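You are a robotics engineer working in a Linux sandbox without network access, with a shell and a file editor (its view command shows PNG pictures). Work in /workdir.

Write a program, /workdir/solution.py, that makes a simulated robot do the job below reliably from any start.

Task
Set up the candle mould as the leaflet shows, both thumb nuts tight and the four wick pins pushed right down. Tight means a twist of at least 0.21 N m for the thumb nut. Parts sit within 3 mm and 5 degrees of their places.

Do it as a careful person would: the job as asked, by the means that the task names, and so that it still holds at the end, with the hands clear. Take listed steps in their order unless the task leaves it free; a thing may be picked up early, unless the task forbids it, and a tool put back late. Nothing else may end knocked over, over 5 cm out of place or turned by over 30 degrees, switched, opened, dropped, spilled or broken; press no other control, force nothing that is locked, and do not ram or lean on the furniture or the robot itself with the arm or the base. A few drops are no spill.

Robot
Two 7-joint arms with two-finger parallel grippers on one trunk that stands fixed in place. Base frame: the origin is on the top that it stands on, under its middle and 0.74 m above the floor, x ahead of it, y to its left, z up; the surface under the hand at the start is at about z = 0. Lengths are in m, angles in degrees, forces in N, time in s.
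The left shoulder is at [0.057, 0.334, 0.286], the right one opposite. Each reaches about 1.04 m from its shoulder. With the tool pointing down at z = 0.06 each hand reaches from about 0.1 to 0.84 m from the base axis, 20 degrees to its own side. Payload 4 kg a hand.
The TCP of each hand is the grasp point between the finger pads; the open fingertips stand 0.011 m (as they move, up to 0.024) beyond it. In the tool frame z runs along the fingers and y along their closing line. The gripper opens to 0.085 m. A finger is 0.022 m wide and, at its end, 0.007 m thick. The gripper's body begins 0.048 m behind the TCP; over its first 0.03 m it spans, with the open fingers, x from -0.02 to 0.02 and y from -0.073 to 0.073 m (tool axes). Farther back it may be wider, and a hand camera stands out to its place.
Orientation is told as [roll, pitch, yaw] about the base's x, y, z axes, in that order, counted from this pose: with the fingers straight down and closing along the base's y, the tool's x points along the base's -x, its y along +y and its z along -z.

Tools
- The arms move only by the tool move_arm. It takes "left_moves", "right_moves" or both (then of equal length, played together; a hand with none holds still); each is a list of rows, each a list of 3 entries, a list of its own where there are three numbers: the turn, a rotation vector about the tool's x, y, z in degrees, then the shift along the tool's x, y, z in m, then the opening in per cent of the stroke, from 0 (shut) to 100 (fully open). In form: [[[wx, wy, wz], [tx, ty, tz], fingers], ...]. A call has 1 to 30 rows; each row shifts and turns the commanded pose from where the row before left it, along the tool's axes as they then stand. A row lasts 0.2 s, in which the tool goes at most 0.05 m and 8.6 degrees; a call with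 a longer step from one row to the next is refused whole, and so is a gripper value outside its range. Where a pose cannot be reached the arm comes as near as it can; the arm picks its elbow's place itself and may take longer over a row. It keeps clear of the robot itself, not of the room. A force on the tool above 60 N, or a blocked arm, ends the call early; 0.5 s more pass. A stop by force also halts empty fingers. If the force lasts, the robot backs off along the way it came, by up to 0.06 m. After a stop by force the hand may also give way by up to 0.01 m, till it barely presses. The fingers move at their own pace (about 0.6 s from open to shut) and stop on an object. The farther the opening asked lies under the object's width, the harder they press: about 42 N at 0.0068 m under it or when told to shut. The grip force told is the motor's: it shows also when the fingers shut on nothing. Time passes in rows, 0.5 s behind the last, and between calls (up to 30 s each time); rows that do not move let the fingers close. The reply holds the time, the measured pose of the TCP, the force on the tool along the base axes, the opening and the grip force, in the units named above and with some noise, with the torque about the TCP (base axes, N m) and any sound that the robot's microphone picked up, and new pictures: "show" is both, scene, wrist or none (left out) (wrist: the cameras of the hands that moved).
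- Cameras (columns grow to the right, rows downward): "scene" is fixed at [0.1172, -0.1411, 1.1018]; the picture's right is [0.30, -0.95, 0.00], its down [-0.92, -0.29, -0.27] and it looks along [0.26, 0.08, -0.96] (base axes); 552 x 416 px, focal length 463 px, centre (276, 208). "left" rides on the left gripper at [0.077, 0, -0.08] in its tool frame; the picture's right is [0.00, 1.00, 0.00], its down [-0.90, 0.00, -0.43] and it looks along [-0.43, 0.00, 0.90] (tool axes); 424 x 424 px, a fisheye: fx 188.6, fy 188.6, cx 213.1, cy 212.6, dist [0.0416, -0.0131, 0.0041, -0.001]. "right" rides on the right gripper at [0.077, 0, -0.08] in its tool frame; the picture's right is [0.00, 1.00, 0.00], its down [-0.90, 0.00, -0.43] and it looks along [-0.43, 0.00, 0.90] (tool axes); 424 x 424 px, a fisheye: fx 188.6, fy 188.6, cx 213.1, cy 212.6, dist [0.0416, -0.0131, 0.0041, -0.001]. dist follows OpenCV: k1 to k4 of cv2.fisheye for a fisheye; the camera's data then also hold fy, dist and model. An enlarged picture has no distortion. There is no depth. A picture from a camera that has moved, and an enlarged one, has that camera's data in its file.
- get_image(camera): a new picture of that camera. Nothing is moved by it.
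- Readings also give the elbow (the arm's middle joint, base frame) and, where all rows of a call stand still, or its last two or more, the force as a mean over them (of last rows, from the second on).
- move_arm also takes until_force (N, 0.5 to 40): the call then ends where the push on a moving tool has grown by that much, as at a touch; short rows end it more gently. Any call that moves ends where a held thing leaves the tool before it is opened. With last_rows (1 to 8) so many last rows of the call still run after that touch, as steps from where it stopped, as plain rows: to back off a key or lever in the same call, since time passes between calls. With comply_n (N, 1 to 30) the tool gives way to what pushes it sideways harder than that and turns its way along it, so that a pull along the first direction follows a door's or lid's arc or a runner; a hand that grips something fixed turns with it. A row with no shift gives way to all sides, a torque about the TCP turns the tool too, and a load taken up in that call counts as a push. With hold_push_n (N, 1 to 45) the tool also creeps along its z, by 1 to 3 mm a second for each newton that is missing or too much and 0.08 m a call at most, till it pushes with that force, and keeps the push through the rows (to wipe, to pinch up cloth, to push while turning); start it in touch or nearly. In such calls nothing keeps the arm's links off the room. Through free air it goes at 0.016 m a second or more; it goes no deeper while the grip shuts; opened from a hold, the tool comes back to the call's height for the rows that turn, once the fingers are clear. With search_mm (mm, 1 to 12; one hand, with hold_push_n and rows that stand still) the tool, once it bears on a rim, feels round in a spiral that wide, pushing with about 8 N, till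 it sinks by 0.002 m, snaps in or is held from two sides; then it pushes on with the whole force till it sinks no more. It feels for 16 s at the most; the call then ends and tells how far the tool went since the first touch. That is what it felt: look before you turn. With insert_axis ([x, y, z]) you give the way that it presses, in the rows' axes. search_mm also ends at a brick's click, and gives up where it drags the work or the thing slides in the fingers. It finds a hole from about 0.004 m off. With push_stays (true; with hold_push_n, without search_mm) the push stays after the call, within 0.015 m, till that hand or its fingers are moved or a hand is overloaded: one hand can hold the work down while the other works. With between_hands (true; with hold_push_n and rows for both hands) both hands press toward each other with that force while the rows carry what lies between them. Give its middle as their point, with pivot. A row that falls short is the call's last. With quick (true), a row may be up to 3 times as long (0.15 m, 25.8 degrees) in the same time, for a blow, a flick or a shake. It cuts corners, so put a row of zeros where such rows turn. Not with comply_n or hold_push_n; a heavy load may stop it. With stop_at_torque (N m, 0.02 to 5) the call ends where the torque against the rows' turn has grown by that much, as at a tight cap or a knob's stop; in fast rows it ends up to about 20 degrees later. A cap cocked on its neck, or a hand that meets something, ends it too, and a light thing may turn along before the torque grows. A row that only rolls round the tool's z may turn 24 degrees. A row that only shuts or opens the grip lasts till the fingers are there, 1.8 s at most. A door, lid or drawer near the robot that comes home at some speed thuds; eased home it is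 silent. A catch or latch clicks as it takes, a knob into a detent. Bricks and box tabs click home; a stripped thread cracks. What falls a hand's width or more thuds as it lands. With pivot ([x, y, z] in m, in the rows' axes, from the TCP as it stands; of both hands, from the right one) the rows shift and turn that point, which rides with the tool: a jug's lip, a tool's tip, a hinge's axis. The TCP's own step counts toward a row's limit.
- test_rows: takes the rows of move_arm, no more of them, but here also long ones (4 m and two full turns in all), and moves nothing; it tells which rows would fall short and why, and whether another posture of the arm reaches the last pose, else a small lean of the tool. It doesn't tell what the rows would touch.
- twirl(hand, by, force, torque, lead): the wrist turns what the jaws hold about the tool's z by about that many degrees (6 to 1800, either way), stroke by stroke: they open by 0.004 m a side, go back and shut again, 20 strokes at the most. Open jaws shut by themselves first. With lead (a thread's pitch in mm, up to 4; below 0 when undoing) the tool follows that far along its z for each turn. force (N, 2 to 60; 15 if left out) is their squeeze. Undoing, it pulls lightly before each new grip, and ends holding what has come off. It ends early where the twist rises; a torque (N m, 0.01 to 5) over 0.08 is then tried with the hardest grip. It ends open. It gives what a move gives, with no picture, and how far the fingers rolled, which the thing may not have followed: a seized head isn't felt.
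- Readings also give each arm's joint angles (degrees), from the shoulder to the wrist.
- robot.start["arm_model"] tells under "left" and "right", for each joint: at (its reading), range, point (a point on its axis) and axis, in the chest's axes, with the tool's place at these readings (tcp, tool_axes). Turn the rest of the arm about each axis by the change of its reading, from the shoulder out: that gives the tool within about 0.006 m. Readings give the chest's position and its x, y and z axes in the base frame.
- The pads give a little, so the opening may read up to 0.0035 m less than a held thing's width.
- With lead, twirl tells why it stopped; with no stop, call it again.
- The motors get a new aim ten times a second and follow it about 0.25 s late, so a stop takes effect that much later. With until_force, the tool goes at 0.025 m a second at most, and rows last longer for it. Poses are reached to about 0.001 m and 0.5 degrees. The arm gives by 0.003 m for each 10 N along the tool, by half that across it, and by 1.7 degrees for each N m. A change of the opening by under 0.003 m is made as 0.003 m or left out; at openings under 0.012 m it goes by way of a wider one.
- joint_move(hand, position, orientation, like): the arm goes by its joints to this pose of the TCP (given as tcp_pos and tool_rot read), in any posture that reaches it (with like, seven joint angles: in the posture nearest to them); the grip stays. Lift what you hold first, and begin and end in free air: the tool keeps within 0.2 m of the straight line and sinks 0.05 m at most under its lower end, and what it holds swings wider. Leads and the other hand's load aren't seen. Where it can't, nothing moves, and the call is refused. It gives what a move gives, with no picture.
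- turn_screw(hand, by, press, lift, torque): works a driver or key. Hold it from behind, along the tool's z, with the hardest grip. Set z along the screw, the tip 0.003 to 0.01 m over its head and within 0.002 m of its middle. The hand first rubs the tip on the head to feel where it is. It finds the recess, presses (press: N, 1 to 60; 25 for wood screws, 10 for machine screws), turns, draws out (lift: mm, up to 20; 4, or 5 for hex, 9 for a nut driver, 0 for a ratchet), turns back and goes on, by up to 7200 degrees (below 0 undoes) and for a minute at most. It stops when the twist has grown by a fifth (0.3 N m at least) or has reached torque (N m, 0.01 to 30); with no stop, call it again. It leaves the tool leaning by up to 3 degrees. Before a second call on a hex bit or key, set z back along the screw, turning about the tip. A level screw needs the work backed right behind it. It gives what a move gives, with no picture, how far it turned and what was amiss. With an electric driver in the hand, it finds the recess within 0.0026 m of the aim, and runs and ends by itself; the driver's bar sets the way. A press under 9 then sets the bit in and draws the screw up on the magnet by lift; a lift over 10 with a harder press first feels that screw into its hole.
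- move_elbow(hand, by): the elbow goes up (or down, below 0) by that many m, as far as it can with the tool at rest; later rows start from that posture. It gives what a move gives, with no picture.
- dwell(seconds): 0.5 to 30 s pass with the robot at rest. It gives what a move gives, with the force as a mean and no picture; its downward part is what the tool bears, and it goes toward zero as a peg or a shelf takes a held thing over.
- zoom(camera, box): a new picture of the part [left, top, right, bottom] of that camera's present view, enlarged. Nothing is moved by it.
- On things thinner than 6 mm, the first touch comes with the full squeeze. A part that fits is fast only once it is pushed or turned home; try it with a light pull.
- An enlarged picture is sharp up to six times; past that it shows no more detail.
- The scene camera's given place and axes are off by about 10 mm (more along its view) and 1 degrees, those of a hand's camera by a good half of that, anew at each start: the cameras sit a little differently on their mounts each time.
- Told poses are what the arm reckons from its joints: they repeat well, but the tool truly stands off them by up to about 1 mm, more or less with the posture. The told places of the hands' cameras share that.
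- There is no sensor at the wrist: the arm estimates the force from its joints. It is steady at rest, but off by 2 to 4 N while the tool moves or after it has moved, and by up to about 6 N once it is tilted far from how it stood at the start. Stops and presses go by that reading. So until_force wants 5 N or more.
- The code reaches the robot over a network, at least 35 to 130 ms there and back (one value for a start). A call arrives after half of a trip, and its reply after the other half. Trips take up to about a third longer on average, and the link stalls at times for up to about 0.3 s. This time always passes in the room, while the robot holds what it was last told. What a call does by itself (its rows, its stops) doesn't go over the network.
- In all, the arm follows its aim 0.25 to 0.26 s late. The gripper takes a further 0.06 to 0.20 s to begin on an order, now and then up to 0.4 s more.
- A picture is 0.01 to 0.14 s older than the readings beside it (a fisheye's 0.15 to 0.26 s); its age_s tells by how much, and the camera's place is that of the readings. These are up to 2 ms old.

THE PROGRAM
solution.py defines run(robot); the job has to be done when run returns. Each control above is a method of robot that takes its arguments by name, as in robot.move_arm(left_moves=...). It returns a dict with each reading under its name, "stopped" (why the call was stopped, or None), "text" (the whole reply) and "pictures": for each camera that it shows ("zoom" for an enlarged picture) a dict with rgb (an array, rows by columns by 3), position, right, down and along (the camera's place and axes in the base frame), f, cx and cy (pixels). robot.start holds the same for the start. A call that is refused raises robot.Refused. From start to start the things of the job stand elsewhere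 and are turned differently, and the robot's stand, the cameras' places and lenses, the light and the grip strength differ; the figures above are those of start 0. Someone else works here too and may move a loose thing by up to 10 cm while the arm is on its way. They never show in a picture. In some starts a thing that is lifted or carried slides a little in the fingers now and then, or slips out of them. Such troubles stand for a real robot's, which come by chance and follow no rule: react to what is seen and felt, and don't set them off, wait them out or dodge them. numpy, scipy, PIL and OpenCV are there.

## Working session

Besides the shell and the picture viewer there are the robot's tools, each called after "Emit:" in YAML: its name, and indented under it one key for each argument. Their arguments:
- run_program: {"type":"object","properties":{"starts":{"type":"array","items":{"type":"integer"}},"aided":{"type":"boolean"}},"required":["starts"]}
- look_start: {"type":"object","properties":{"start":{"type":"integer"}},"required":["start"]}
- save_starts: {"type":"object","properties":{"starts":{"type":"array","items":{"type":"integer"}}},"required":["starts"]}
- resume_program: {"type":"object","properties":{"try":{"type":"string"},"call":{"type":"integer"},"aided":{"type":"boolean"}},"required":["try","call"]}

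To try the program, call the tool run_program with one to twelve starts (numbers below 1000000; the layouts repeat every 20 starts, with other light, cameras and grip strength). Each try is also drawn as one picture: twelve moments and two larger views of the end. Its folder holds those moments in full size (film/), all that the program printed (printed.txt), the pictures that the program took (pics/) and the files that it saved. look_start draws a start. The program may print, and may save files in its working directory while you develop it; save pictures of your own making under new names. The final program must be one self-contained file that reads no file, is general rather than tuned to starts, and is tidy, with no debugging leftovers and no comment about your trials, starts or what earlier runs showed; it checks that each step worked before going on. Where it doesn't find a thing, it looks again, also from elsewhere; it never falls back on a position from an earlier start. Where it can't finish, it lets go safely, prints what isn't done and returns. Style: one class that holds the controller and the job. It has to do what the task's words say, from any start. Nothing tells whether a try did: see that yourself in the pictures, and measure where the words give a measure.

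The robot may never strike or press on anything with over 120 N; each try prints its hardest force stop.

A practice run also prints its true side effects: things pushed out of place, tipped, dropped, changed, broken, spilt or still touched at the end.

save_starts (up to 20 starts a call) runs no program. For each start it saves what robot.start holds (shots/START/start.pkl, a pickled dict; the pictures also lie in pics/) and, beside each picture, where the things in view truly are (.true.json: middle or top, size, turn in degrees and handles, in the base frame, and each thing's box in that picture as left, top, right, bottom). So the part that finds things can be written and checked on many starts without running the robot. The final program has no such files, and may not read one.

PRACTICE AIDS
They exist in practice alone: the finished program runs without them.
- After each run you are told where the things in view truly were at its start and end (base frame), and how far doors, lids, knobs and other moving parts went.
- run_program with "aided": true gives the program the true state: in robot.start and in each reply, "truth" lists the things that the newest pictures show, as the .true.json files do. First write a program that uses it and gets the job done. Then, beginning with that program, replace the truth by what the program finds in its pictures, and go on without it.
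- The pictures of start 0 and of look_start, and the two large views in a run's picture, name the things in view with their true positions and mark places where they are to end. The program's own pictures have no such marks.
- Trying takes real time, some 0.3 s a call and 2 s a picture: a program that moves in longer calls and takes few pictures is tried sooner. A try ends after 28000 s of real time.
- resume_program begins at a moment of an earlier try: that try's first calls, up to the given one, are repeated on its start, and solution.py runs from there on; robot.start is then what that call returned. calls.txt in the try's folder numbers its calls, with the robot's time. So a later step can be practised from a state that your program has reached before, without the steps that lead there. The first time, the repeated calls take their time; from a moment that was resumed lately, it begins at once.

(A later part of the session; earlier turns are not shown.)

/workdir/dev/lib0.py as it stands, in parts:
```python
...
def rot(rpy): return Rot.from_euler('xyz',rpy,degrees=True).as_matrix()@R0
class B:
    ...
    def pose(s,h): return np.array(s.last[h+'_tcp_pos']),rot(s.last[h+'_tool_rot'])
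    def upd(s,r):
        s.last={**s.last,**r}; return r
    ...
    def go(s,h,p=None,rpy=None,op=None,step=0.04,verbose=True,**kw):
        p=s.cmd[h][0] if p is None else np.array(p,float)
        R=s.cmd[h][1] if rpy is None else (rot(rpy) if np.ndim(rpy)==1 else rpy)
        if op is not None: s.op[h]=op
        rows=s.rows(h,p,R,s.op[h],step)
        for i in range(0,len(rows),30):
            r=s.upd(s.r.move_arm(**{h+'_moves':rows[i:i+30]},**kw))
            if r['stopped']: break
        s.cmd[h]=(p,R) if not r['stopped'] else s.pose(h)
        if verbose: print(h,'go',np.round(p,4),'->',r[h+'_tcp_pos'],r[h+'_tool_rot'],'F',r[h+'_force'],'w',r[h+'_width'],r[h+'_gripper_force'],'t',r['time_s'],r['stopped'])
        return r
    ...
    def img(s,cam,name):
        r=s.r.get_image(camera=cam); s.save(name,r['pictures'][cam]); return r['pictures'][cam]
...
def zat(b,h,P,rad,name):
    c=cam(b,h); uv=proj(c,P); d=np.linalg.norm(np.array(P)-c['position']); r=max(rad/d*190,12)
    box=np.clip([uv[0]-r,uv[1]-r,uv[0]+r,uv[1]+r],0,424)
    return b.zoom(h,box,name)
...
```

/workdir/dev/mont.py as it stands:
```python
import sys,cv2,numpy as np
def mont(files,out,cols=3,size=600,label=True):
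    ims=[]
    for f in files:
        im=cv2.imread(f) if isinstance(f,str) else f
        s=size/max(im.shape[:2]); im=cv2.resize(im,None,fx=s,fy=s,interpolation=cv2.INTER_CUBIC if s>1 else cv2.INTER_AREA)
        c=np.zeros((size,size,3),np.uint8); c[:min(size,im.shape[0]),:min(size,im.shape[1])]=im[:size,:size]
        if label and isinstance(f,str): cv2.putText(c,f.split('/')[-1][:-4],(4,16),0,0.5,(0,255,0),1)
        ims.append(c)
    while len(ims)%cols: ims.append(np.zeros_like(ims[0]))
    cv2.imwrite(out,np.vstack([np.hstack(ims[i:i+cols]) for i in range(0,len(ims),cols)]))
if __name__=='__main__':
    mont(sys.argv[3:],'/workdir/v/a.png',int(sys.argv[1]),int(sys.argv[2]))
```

View /workdir/v/a.png

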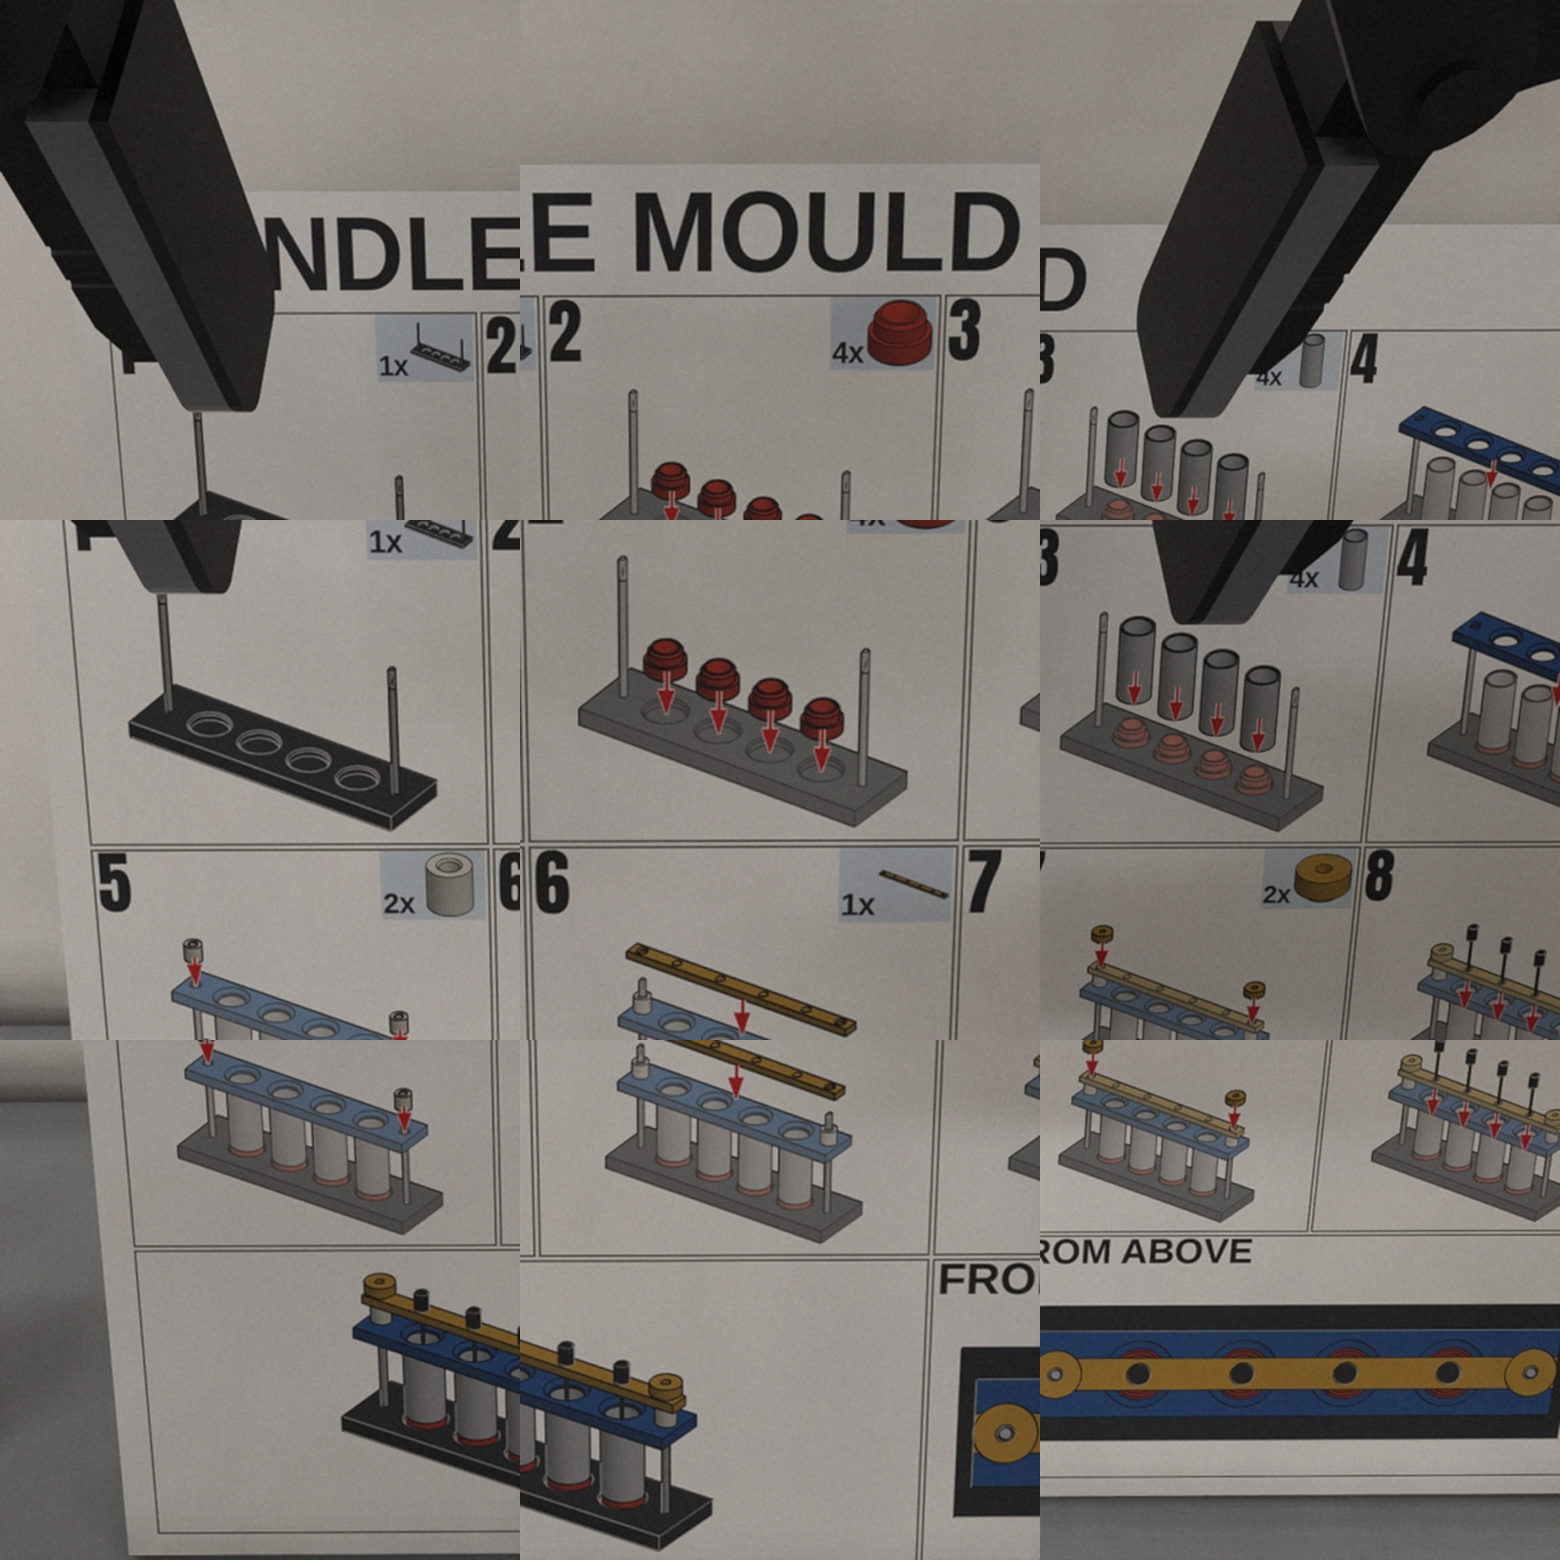

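View /workdir/v/b.png

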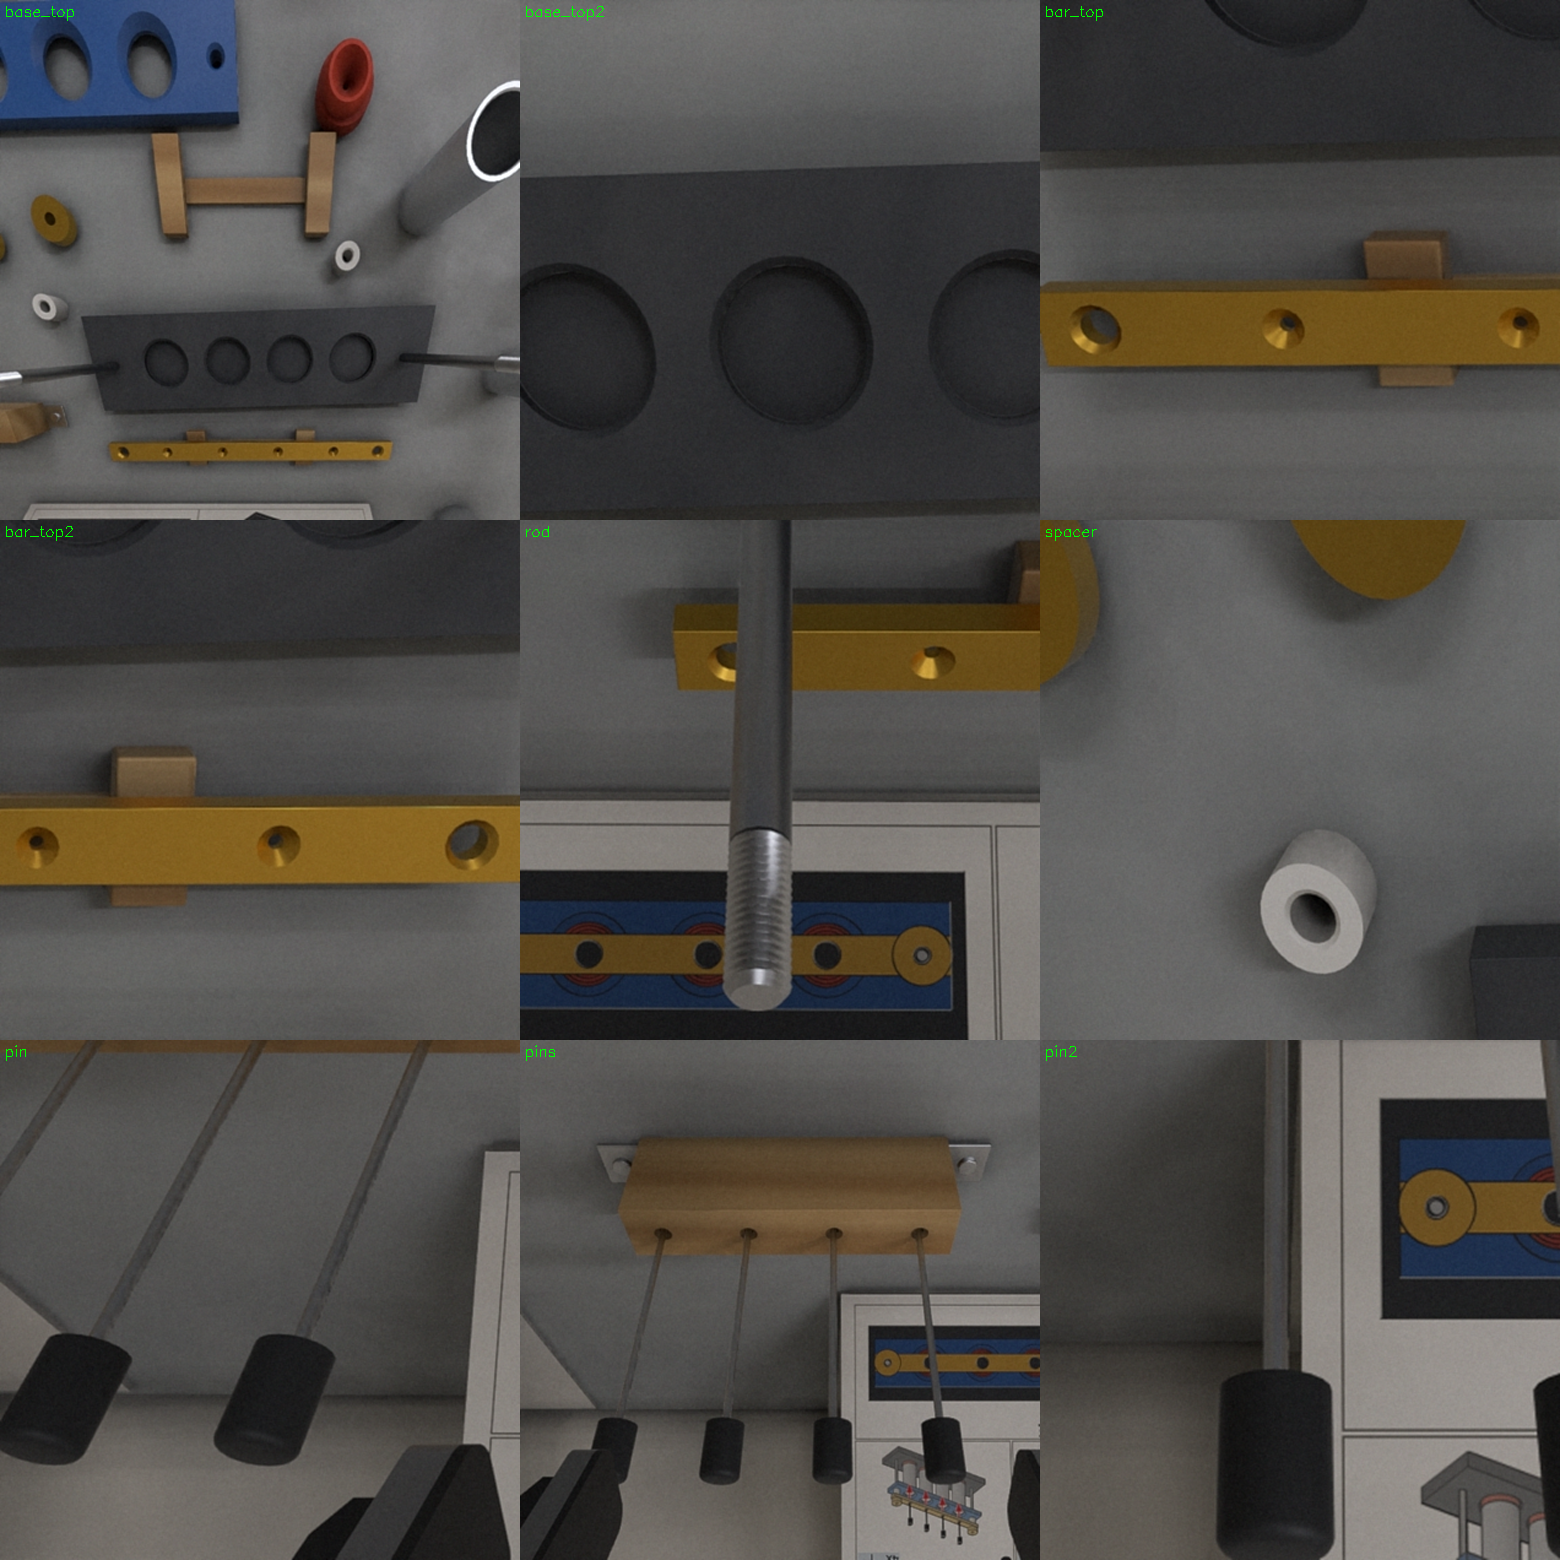

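View /workdir/v/c.png

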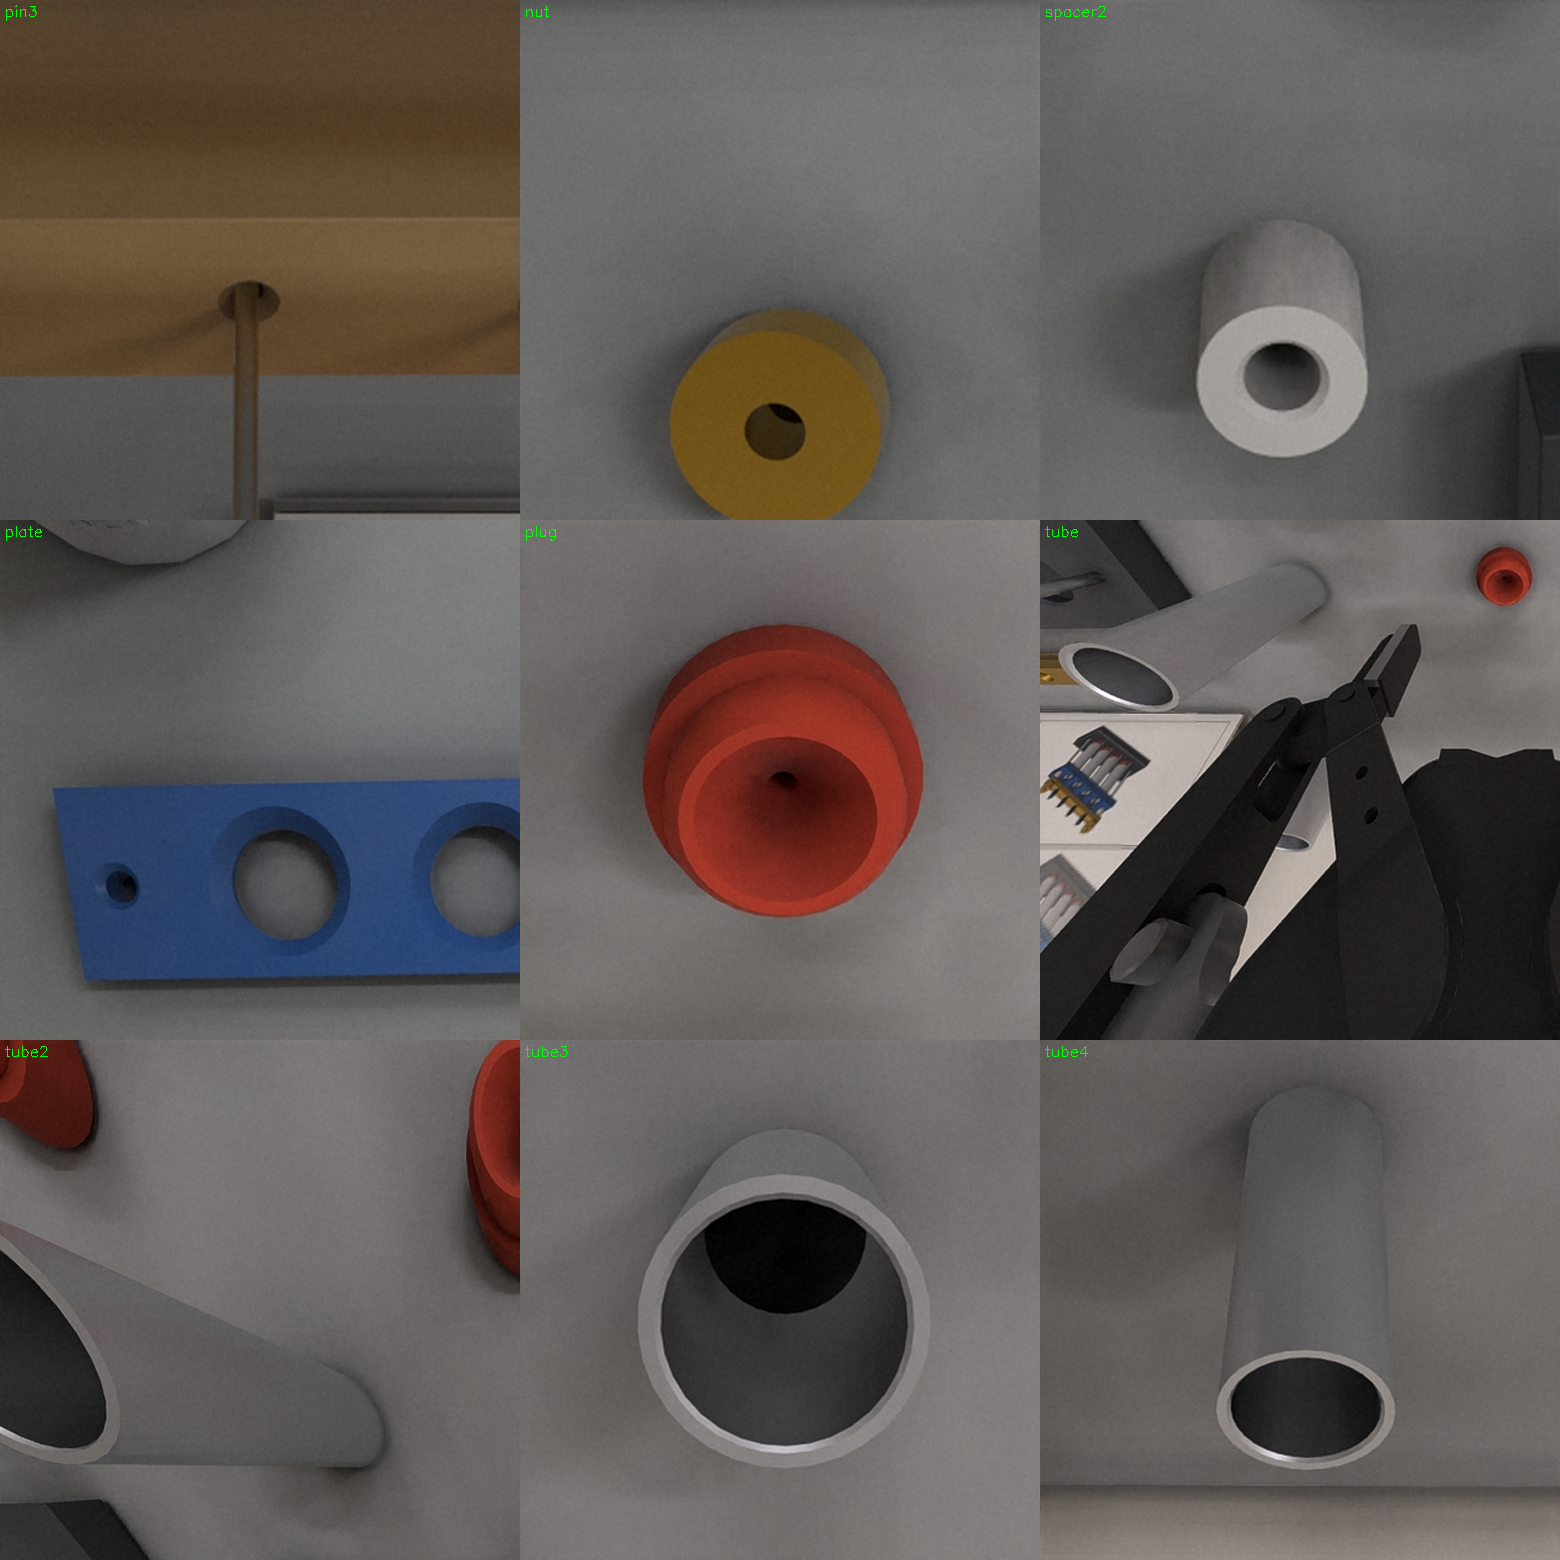

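```bash
cd /workdir; python3 - <<'E'
s=open('dev/lib0.py').read()
s=s.replace("s.cmd[h]=(p,R) if not r['stopped'] else s.pose(h)","s.cmd[h]=(p,R) if not r['stopped'] and np.linalg.norm(s.pose(h)[0]-p)<0.004 else s.pose(h)")
open('dev/lib0.py','w').write(s)
E
cat dev/lib0.py - > solution.py <<'E'
def long_rows(b,h,way):
    p0,Ra=b.cmd[h]; out=[]
    for p,rpy in way:
        R=rot(rpy); p=np.array(p)
        out.append([list(map(float,Rot.from_matrix(Ra.T@R).as_rotvec(degrees=True))),list(map(float,Ra.T@(p-p0))),100.])
        p0,Ra=p,R
    return out
def run(robot):
    b=B(robot)
    def test(h,way):
        t=time.time()
        r=robot.test_rows(**{h+'_moves':long_rows(b,h,way)})
        print('TEST',h,way,'\n   ',{k:v for k,v in r.items()},round(time.time()-t,2))
    test('left',[([0.3,0.2,0.3],[0,0,0]),([0.3,0.2,0.05],[0,0,0])])
    test('left',[([0.144,0.387,0.2],[0,0,0]),([0.144,0.387,0.03],[0,0,0])])
    test('left',[([0.4,0.387,0.2],[0,35,0]),([0.144,0.387,0.2],[0,35,0]),([0.144,0.387,0.03],[0,35,0])])
    test('left',[([0.3,0.1,0.2],[0,0,0]),([0.01,0.1,0.2],[0,0,0]),([0.01,0.1,0.08],[0,0,0])])
    test('left',[([0.4,0.0,0.2],[0,0,90]),([0.4,0.0,0.2],[0,0,180])])
    test('left',[([0.4,0.0,0.2],[0,0,-90]),([0.4,0.0,0.2],[0,0,-180]),([0.4,0.0,0.2],[0,0,-270]),([0.4,0.0,0.2],[0,0,-330])])
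    test('left',[([0.47,-0.26,0.33],[0,0,0])])
    # persistence of commanded pose
    for i in range(4):
        r=b.upd(robot.move_arm(left_moves=[[[0,0,0],[0,0,0],100]]*3)); print(r['left_tcp_pos'],r['left_tool_rot'],r['left_joint angles'],r['time_s'])
    for i in range(4):
        r=b.upd(robot.move_arm(left_moves=[[[0,0,0],[0,0.0003,0],100]])); print(r['left_tcp_pos'],r['left_tool_rot'],r['left_joint angles'],r['time_s'])
    print(r.keys())
    b.cmd['left']=b.pose('left')
    # photograph the left hand with the right camera
    b.go('left',[0.40,0.2,0.25],[0,0,0])
    b.go('right',[0.42,-0.22,0.33],[0,0,0])
    b.go('right',[0.40,-0.15,0.42],[0,0,90-360+270+0.0])
    b.go('right',[0.40,-0.15,0.42],[0,0,60])
    b.go('right',[0.40,-0.15,0.42],[0,-60,90])
    print(b.last['text'])
    k=0
    for yaw,op in [(0,100),(-90,100),(-90,50),(-90,20),(-180,50)]:
        if yaw==-180: b.go('left',None,[0,0,-135],op)
        b.go('left',None,[0,0,yaw],op)
        b.upd(robot.dwell(seconds=0.7))
        b.img('right',f'r{k}')
        zat(b,'right',[0.40,0.2,0.36],0.16,f'h{k}'); k+=1
        print(b.last['left_joint angles'],b.last['left_width'])
    zat(b,'right',[0.0,0.0,0.2],0.3,f'h{k}')
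E
```

```text
(no output)
```

Emit:
run_program:
  starts: [0]
  aided: true

```text
start 0: the program ran to its end; ended at 31 s after 42 calls; force stops 0; side effects: none; picture: runs/004_start0/film.png
truly, at the start (base frame, m): mould base middle [0.385, -0.04, 0.083], turned -89.0 degrees; silicone plug middle [0.203, 0.024, 0.013], turned 124.0 degrees; mould tube middle [0.264, 0.1, 0.045], turned 3.0 degrees; wick pin middle [0.441, -0.292, 0.084], turned -90.0 degrees; silicone plug middle [0.2, 0.194, 0.013], turned 34.0 degrees; mould tube middle [0.398, 0.214, 0.045], turned 1.0 degrees; wick pin middle [0.441, -0.331, 0.084], turned -90.0 degrees; silicone plug middle [0.232, 0.36, 0.013], turned 62.0 degrees; mould tube middle [0.573, 0.207, 0.045], turned 45.0 degrees; wick pin middle [0.442, -0.37, 0.084], turned -90.0 degrees; silicone plug middle [0.385, 0.374, 0.013], turned -57.0 degrees; mould tube middle [0.302, 0.265, 0.045], turned -175.0 degrees; wick pin middle [0.442, -0.409, 0.084], turned -90.0 degrees; pouring plate middle [0.19, -0.206, 0.007], turned -89.0 degrees; pin guide bar middle [0.475, -0.05, 0.017], turned -90.0 degrees; spacer middle [0.338, -0.231, 0.01], turned 49.0 degrees
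truly, at the end (base frame, m): mould base middle [0.385, -0.04, 0.083], turned -89.0 degrees; silicone plug middle [0.203, 0.024, 0.013], turned 124.0 degrees; mould tube middle [0.264, 0.1, 0.045], turned 3.0 degrees; wick pin middle [0.441, -0.292, 0.084], turned -90.0 degrees; silicone plug middle [0.2, 0.194, 0.013], turned 34.0 degrees; mould tube middle [0.398, 0.214, 0.045], turned 1.0 degrees; wick pin middle [0.441, -0.331, 0.084], turned -90.0 degrees; silicone plug middle [0.232, 0.36, 0.013], turned 62.0 degrees; mould tube middle [0.573, 0.207, 0.045], turned 45.0 degrees; wick pin middle [0.442, -0.37, 0.084], turned -90.0 degrees; silicone plug middle [0.385, 0.374, 0.013], turned -57.0 degrees; mould tube middle [0.302, 0.265, 0.045], turned -175.0 degrees; wick pin middle [0.442, -0.409, 0.084], turned -90.0 degrees; pouring plate middle [0.19, -0.206, 0.007], turned -89.0 degrees; pin guide bar middle [0.475, -0.05, 0.017], turned -90.0 degrees; spacer middle [0.338, -0.231, 0.01], turned 49.0 degrees
th', 'right_gripper_force', 'right_joint angles', 'right_elbow', "left joints allow a turn about the tool's z of", 'chest position', 'chest axes', 'truth', 'pictures'])
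left go [0.4  0.2  0.25] -> [0.3997, 0.2001, 0.2492] [0.1, 0.1, 0.1] F [-0.3, 0.1, 0.6] w 0.0852 0.1 t 9.3 None
right go [ 0.42 -0.22  0.33] -> [0.4191, -0.2198, 0.3295] [-0.1, -0.1, 0.0] F [-1.0, -1.2, 0.1] w 0.0852 0.0 t 10.3 None
right go [ 0.4  -0.15  0.42] -> [0.4, -0.1502, 0.42] [0.0, 0.0, 0.0] F [0.9, -0.2, -2.7] w 0.0852 0.0 t 11.4 None
right go [ 0.4  -0.15  0.42] -> [0.3998, -0.1493, 0.4196] [0.1, -0.2, 59.8] F [-0.4, -1.1, -1.5] w 0.0852 0.1 t 13.6 None
right go [ 0.4  -0.15  0.42] -> [0.3993, -0.1501, 0.4204] [-0.4, -60.2, 90.4] F [-3.0, -0.1, -1.8] w 0.0852 0.1 t 15.9 None
time_s: 15.9
left_tcp_pos: [0.4001, 0.2001, 0.2499]
left_tool_rot: [0.0, 0.0, 0.1]
left_force: [-0.2, -0.2, 0.8]
left_wrist_torque: [-0.04, -0.04, -0.02]
left_width: 0.0852
left_gripper_force: 0.1
left_joint angles: [-32.1, 31.1, -78.9, 103.5, 32.0, 72.7, 124.5]
left_elbow: [0.234, 0.452, 0.6489]
right_tcp_pos: [0.3993, -0.1501, 0.4204]
right_tool_rot: [-0.4, -60.2, 90.4]
right_force: [-3.0, -0.1, -1.8]
right_wrist_torque: [0.39, -0.05, -0.05]
right_width: 0.0852
right_gripper_force: 0.1
right_joint angles: [-26.6, 90.6, -161.4, 104.8, 64.4, 97.0, 175.5]
right_elbow: [0.428, -0.5351, 0.2831]
right joints allow a turn about the tool's z of: [360.0, 0.0]
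chest position: [-0.0, -0.0002, 0.2858]
chest axes: [[1.0, 0.0, 0.0], [0.0, 1.0, 0.0], [0.0, 0.0, 1.0]]
left go [0.4  0.2  0.25] -> [0.4002, 0.2002, 0.2499] [0.0, 0.0, 0.1] F [-0.3, -0.1, 0.8] w 0.0852 0.1 t 16.7 None
[-32.1, 31.1, -78.9, 103.5, 32.0, 72.8, 124.5] 0.0852
left go [0.4  0.2  0.25] -> [0.4009, 0.2005, 0.2495] [-0.3, -0.1, -90.3] F [-0.4, 0.2, 0.1] w 0.0852 0.0 t 21.1 None
[-20.4, 71.5, -121.8, 103.4, 61.9, 114.4, 175.6] 0.0852
left go [0.4  0.2  0.25] -> [0.4006, 0.2003, 0.2495] [-0.3, 0.1, -90.2] F [-0.6, 0.0, 0.3] w 0.0429 0.0 t 23.8 None
[-20.4, 71.5, -121.8, 103.4, 61.9, 114.4, 175.6] 0.0429
left go [0.4  0.2  0.25] -> [0.4006, 0.2003, 0.2495] [-0.3, 0.1, -90.2] F [-0.6, 0.0, 0.2] w 0.0168 0.1 t 26.3 None
[-20.4, 71.5, -121.8, 103.4, 62.0, 114.4, 175.6] 0.0168
left go [0.4  0.2  0.25] -> [0.3996, 0.2001, 0.2495] [-0.3, 0.1, -92.2] F [-1.0, 0.3, 0.9] w 0.0429 0.1 t 29.0 None
left go [0.4  0.2  0.25] -> [0.3986, 0.1999, 0.2494] [0.2, -0.1, -92.5] F [-2.2, 0.1, 1.3] w 0.0429 0.0 t 29.8 None
[-18.9, 73.6, -124.6, 104.1, 62.9, 117.2, 175.5] 0.0429
```

```bash
cd /workdir/runs/004_start0; head -16 printed.txt | cut -c1-1300; python3 /workdir/dev/mont.py 3 560 h0.png h1.png h2.png h3.png h5.png r1.png
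```

```text
TEST left [([0.3, 0.2, 0.3], [0, 0, 0]), ([0.3, 0.2, 0.05], [0, 0, 0])] 
    {'stopped': None, 'text': 'every row is in reach', 'every row is in reach': '', 'truth': [{'name': 'mould base', 'centre': [0.385, -0.04, 0.083], 'size': [0.32, 0.085, 0.166], 'yaw': -89.0, 'tilt': 0, 'foot_top_z': [0.0, 0.167]}, {'name': 'silicone plug', 'centre': [0.203, 0.024, 0.013], 'size': [0.04, 0.04, 0.026], 'yaw': 124.0, 'tilt': 0, 'foot_top_z': [0.0, 0.026]}, {'name': 'mould tube', 'centre': [0.264, 0.1, 0.045], 'size': [0.04, 0.04, 0.09], 'yaw': 3.0, 'tilt': 0, 'foot_top_z': [0.0, 0.09]}, {'name': 'wick pin', 'centre': [0.441, -0.292, 0.084], 'size': [0.014, 0.014, 0.155], 'yaw': -90.0, 'tilt': 1, 'foot_top_z': [0.006, 0.161]}, {'name': 'silicone plug', 'centre': [0.2, 0.194, 0.013], 'size': [0.04, 0.04, 0.026], 'yaw': 34.0, 'tilt': 0, 'foot_top_z': [0.0, 0.026]}, {'name': 'mould tube', 'centre': [0.398, 0.214, 0.045], 'size': [0.04, 0.04, 0.09], 'yaw': 1.0, 'tilt': 0, 'foot_top_z': [0.0, 0.09]}, {'name': 'wick pin', 'centre': [0.441, -0.331, 0.084], 'size': [0.014, 0.014, 0.155], 'yaw': -90.0, 'tilt': 1, 'foot_top_z': [0.006, 0.161]}, {'name': 'silicone plug', 'centre': [0.232, 0.36, 0.013], 'size': [0.04, 0.04, 0.026], 'yaw': 62.0, 'tilt': 0, 'foot_top_z': [0.0, 0.026]}, {'name': 'mould tube', 'centre': [0.573, 0.207, 0.045], 'size': [0.04, 0.04, 0.09], 'yaw': 45
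TEST left [([0.144, 0.387, 0.2], [0, 0, 0]), ([0.144, 0.387, 0.03], [0, 0, 0])] 
    {'stopped': None, 'text': "left hand would fall short: row 1, 2 (row 1: the arm would meet the robot's body; short by 0.073 m and 0.0 degrees; no clear posture reaches the last pose from here; it does with the tool turned by [-21.0, 21.0, 0.0] degrees about the base axes)", 'left hand would fall short': "row 1, 2 (row 1: the arm would meet the robot's body; short by 0.073 m and 0.0 degrees; no clear posture reaches the last pose from here; it does with the tool turned by [-21.0, 21.0, 0.0] degrees about the base axes)", 'truth': [{'name': 'mould base', 'centre': [0.385, -0.04, 0.083], 'size': [0.32, 0.085, 0.166], 'yaw': -89.0, 'tilt': 0, 'foot_top_z': [0.0, 0.167]}, {'name': 'silicone plug', 'centre': [0.203, 0.024, 0.013], 'size': [0.04, 0.04, 0.026], 'yaw': 124.0, 'tilt': 0, 'foot_top_z': [0.0, 0.026]}, {'name': 'mould tube', 'centre': [0.264, 0.1, 0.045], 'size': [0.04, 0.04, 0.09], 'yaw': 3.0, 'tilt': 0, 'foot_top_z': [0.0, 0.09]}, {'name': 'wick pin', 'centre': [0.441, -0.292, 0.084], 'size': [0.014, 0.014, 0.155], 'yaw': -90.0, 'tilt': 1, 'foot_top_z': [0.006, 0.161]}, {'name': 'silicone plug', 'centre': [0.2, 0.194, 0.013], 'size': [0.04, 0.04, 0.026], 'yaw': 34.0, 'tilt': 0, 'foot_top_z': [0.0, 0.026]}, {'name': 'mould tube', 'centre': [0.398, 0.214, 0.045], 'size': 
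TEST left [([0.4, 0.387, 0.2], [0, 35, 0]), ([0.144, 0.387, 0.2], [0, 35, 0]), ([0.144, 0.387, 0.03], [0, 35, 0])] 
    {'stopped': None, 'text': 'every row is in reach', 'every row is in reach': '', 'truth': [{'name': 'mould base', 'centre': [0.385, -0.04, 0.083], 'size': [0.32, 0.085, 0.166], 'yaw': -89.0, 'tilt': 0, 'foot_top_z': [0.0, 0.167]}, {'name': 'silicone plug', 'centre': [0.203, 0.024, 0.013], 'size': [0.04, 0.04, 0.026], 'yaw': 124.0, 'tilt': 0, 'foot_top_z': [0.0, 0.026]}, {'name': 'mould tube', 'centre': [0.264, 0.1, 0.045], 'size': [0.04, 0.04, 0.09], 'yaw': 3.0, 'tilt': 0, 'foot_top_z': [0.0, 0.09]}, {'name': 'wick pin', 'centre': [0.441, -0.292, 0.084], 'size': [0.014, 0.014, 0.155], 'yaw': -90.0, 'tilt': 1, 'foot_top_z': [0.006, 0.161]}, {'name': 'silicone plug', 'centre': [0.2, 0.194, 0.013], 'size': [0.04, 0.04, 0.026], 'yaw': 34.0, 'tilt': 0, 'foot_top_z': [0.0, 0.026]}, {'name': 'mould tube', 'centre': [0.398, 0.214, 0.045], 'size': [0.04, 0.04, 0.09], 'yaw': 1.0, 'tilt': 0, 'foot_top_z': [0.0, 0.09]}, {'name': 'wick pin', 'centre': [0.441, -0.331, 0.084], 'size': [0.014, 0.014, 0.155], 'yaw': -90.0, 'tilt': 1, 'foot_top_z': [0.006, 0.161]}, {'name': 'silicone plug', 'centre': [0.232, 0.36, 0.013], 'size': [0.04, 0.04, 0.026], 'yaw': 62.0, 'tilt': 0, 'foot_top_z': [0.0, 0.026]}, {'name': 'mould tube', 'centre': [0.573, 0.207, 0.045], 'size': [0.04, 0.04, 0.09], 'yaw': 45
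TEST left [([0.3, 0.1, 0.2], [0, 0, 0]), ([0.01, 0.1, 0.2], [0, 0, 0]), ([0.01, 0.1, 0.08], [0, 0, 0])] 
    {'stopped': None, 'text': 'every row is in reach', 'every row is in reach': '', 'truth': [{'name': 'mould base', 'centre': [0.385, -0.04, 0.083], 'size': [0.32, 0.085, 0.166], 'yaw': -89.0, 'tilt': 0, 'foot_top_z': [0.0, 0.167]}, {'name': 'silicone plug', 'centre': [0.203, 0.024, 0.013], 'size': [0.04, 0.04, 0.026], 'yaw': 124.0, 'tilt': 0, 'foot_top_z': [0.0, 0.026]}, {'name': 'mould tube', 'centre': [0.264, 0.1, 0.045], 'size': [0.04, 0.04, 0.09], 'yaw': 3.0, 'tilt': 0, 'foot_top_z': [0.0, 0.09]}, {'name': 'wick pin', 'centre': [0.441, -0.292, 0.084], 'size': [0.014, 0.014, 0.155], 'yaw': -90.0, 'tilt': 1, 'foot_top_z': [0.006, 0.161]}, {'name': 'silicone plug', 'centre': [0.2, 0.194, 0.013], 'size': [0.04, 0.04, 0.026], 'yaw': 34.0, 'tilt': 0, 'foot_top_z': [0.0, 0.026]}, {'name': 'mould tube', 'centre': [0.398, 0.214, 0.045], 'size': [0.04, 0.04, 0.09], 'yaw': 1.0, 'tilt': 0, 'foot_top_z': [0.0, 0.09]}, {'name': 'wick pin', 'centre': [0.441, -0.331, 0.084], 'size': [0.014, 0.014, 0.155], 'yaw': -90.0, 'tilt': 1, 'foot_top_z': [0.006, 0.161]}, {'name': 'silicone plug', 'centre': [0.232, 0.36, 0.013], 'size': [0.04, 0.04, 0.026], 'yaw': 62.0, 'tilt': 0, 'foot_top_z': [0.0, 0.026]}, {'name': 'mould tube', 'centre': [0.573, 0.207, 0.045], 'size': [0.04, 0.04, 0.09], 'yaw': 45
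TEST left [([0.4, 0.0, 0.2], [0, 0, 90]), ([0.4, 0.0, 0.2], [0, 0, 180])] 
    {'stopped': None, 'text': 'every row is in reach', 'every row is in reach': '', 'truth': [{'name': 'mould base', 'centre': [0.385, -0.04, 0.083], 'size': [0.32, 0.085, 0.166], 'yaw': -89.0, 'tilt': 0, 'foot_top_z': [0.0, 0.167]}, {'name': 'silicone plug', 'centre': [0.203, 0.024, 0.013], 'size': [0.04, 0.04, 0.026], 'yaw': 124.0, 'tilt': 0, 'foot_top_z': [0.0, 0.026]}, {'name': 'mould tube', 'centre': [0.264, 0.1, 0.045], 'size': [0.04, 0.04, 0.09], 'yaw': 3.0, 'tilt': 0, 'foot_top_z': [0.0, 0.09]}, {'name': 'wick pin', 'centre': [0.441, -0.292, 0.084], 'size': [0.014, 0.014, 0.155], 'yaw': -90.0, 'tilt': 1, 'foot_top_z': [0.006, 0.161]}, {'name': 'silicone plug', 'centre': [0.2, 0.194, 0.013], 'size': [0.04, 0.04, 0.026], 'yaw': 34.0, 'tilt': 0, 'foot_top_z': [0.0, 0.026]}, {'name': 'mould tube', 'centre': [0.398, 0.214, 0.045], 'size': [0.04, 0.04, 0.09], 'yaw': 1.0, 'tilt': 0, 'foot_top_z': [0.0, 0.09]}, {'name': 'wick pin', 'centre': [0.441, -0.331, 0.084], 'size': [0.014, 0.014, 0.155], 'yaw': -90.0, 'tilt': 1, 'foot_top_z': [0.006, 0.161]}, {'name': 'silicone plug', 'centre': [0.232, 0.36, 0.013], 'size': [0.04, 0.04, 0.026], 'yaw': 62.0, 'tilt': 0, 'foot_top_z': [0.0, 0.026]}, {'name': 'mould tube', 'centre': [0.573, 0.207, 0.045], 'size': [0.04, 0.04, 0.09], 'yaw': 45
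TEST left [([0.4, 0.0, 0.2], [0, 0, -90]), ([0.4, 0.0, 0.2], [0, 0, -180]), ([0.4, 0.0, 0.2], [0, 0, -270]), ([0.4, 0.0, 0.2], [0, 0, -330])] 
    {'stopped': None, 'text': 'left hand would fall short: row 2, 3, 4 (row 2: joint 6, 7 at its end (1 is at the shoulder); short by 0.001 m and 80.0 degrees; another posture of the arm reaches the last pose)', 'left hand would fall short': 'row 2, 3, 4 (row 2: joint 6, 7 at its end (1 is at the shoulder); short by 0.001 m and 80.0 degrees; another posture of the arm reaches the last pose)', 'truth': [{'name': 'mould base', 'centre': [0.385, -0.04, 0.083], 'size': [0.32, 0.085, 0.166], 'yaw': -89.0, 'tilt': 0, 'foot_top_z': [0.0, 0.167]}, {'name': 'silicone plug', 'centre': [0.203, 0.024, 0.013], 'size': [0.04, 0.04, 0.026], 'yaw': 124.0, 'tilt': 0, 'foot_top_z': [0.0, 0.026]}, {'name': 'mould tube', 'centre': [0.264, 0.1, 0.045], 'size': [0.04, 0.04, 0.09], 'yaw': 3.0, 'tilt': 0, 'foot_top_z': [0.0, 0.09]}, {'name': 'wick pin', 'centre': [0.441, -0.292, 0.084], 'size': [0.014, 0.014, 0.155], 'yaw': -90.0, 'tilt': 1, 'foot_top_z': [0.006, 0.161]}, {'name': 'silicone plug', 'centre': [0.2, 0.194, 0.013], 'size': [0.04, 0.04, 0.026], 'yaw': 34.0, 'tilt': 0, 'foot_top_z': [0.0, 0.026]}, {'name': 'mould tube', 'centre': [0.398, 0.214, 0.045], 'size': [0.04, 0.04, 0.09], 'yaw': 1.0, 'tilt': 0, 'foot_top_z': [0.0, 0.09]}, {'name': 'wick pin', 'centre': [0.441, -0.331, 0.084], 'size': 
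TEST left [([0.47, -0.26, 0.33], [0, 0, 0])] 
    {'stopped': None, 'text': 'left hand would fall short: row 1 (row 1: the arm would meet the other arm; short by 0.093 m and 0.0 degrees; no clear posture reaches the last pose from here; it does with the tool turned by [-30.0, 0.0, 0.0] degrees about the base axes)', 'left hand would fall short': 'row 1 (row 1: the arm would meet the other arm; short by 0.093 m and 0.0 degrees; no clear posture reaches the last pose from here; it does with the tool turned by [-30.0, 0.0, 0.0] degrees about the base axes)', 'truth': [{'name': 'mould base', 'centre': [0.385, -0.04, 0.083], 'size': [0.32, 0.085, 0.166], 'yaw': -89.0, 'tilt': 0, 'foot_top_z': [0.0, 0.167]}, {'name': 'silicone plug', 'centre': [0.203, 0.024, 0.013], 'size': [0.04, 0.04, 0.026], 'yaw': 124.0, 'tilt': 0, 'foot_top_z': [0.0, 0.026]}, {'name': 'mould tube', 'centre': [0.264, 0.1, 0.045], 'size': [0.04, 0.04, 0.09], 'yaw': 3.0, 'tilt': 0, 'foot_top_z': [0.0, 0.09]}, {'name': 'wick pin', 'centre': [0.441, -0.292, 0.084], 'size': [0.014, 0.014, 0.155], 'yaw': -90.0, 'tilt': 1, 'foot_top_z': [0.006, 0.161]}, {'name': 'silicone plug', 'centre': [0.2, 0.194, 0.013], 'size': [0.04, 0.04, 0.026], 'yaw': 34.0, 'tilt': 0, 'foot_top_z': [0.0, 0.026]}, {'name': 'mould tube', 'centre': [0.398, 0.214, 0.045], 'size': [0.04, 0.04, 0
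[0.4088, 0.2105, 0.3393] [0.0, 0.0, 0.1] [-36.1, 27.5, -84.1, 90.2, 27.4, 87.1, 131.3] 1.6
[0.4088, 0.2105, 0.3393] [0.0, 0.0, 0.1] [-36.1, 27.5, -84.1, 90.2, 27.4, 87.1, 131.3] 2.8
```

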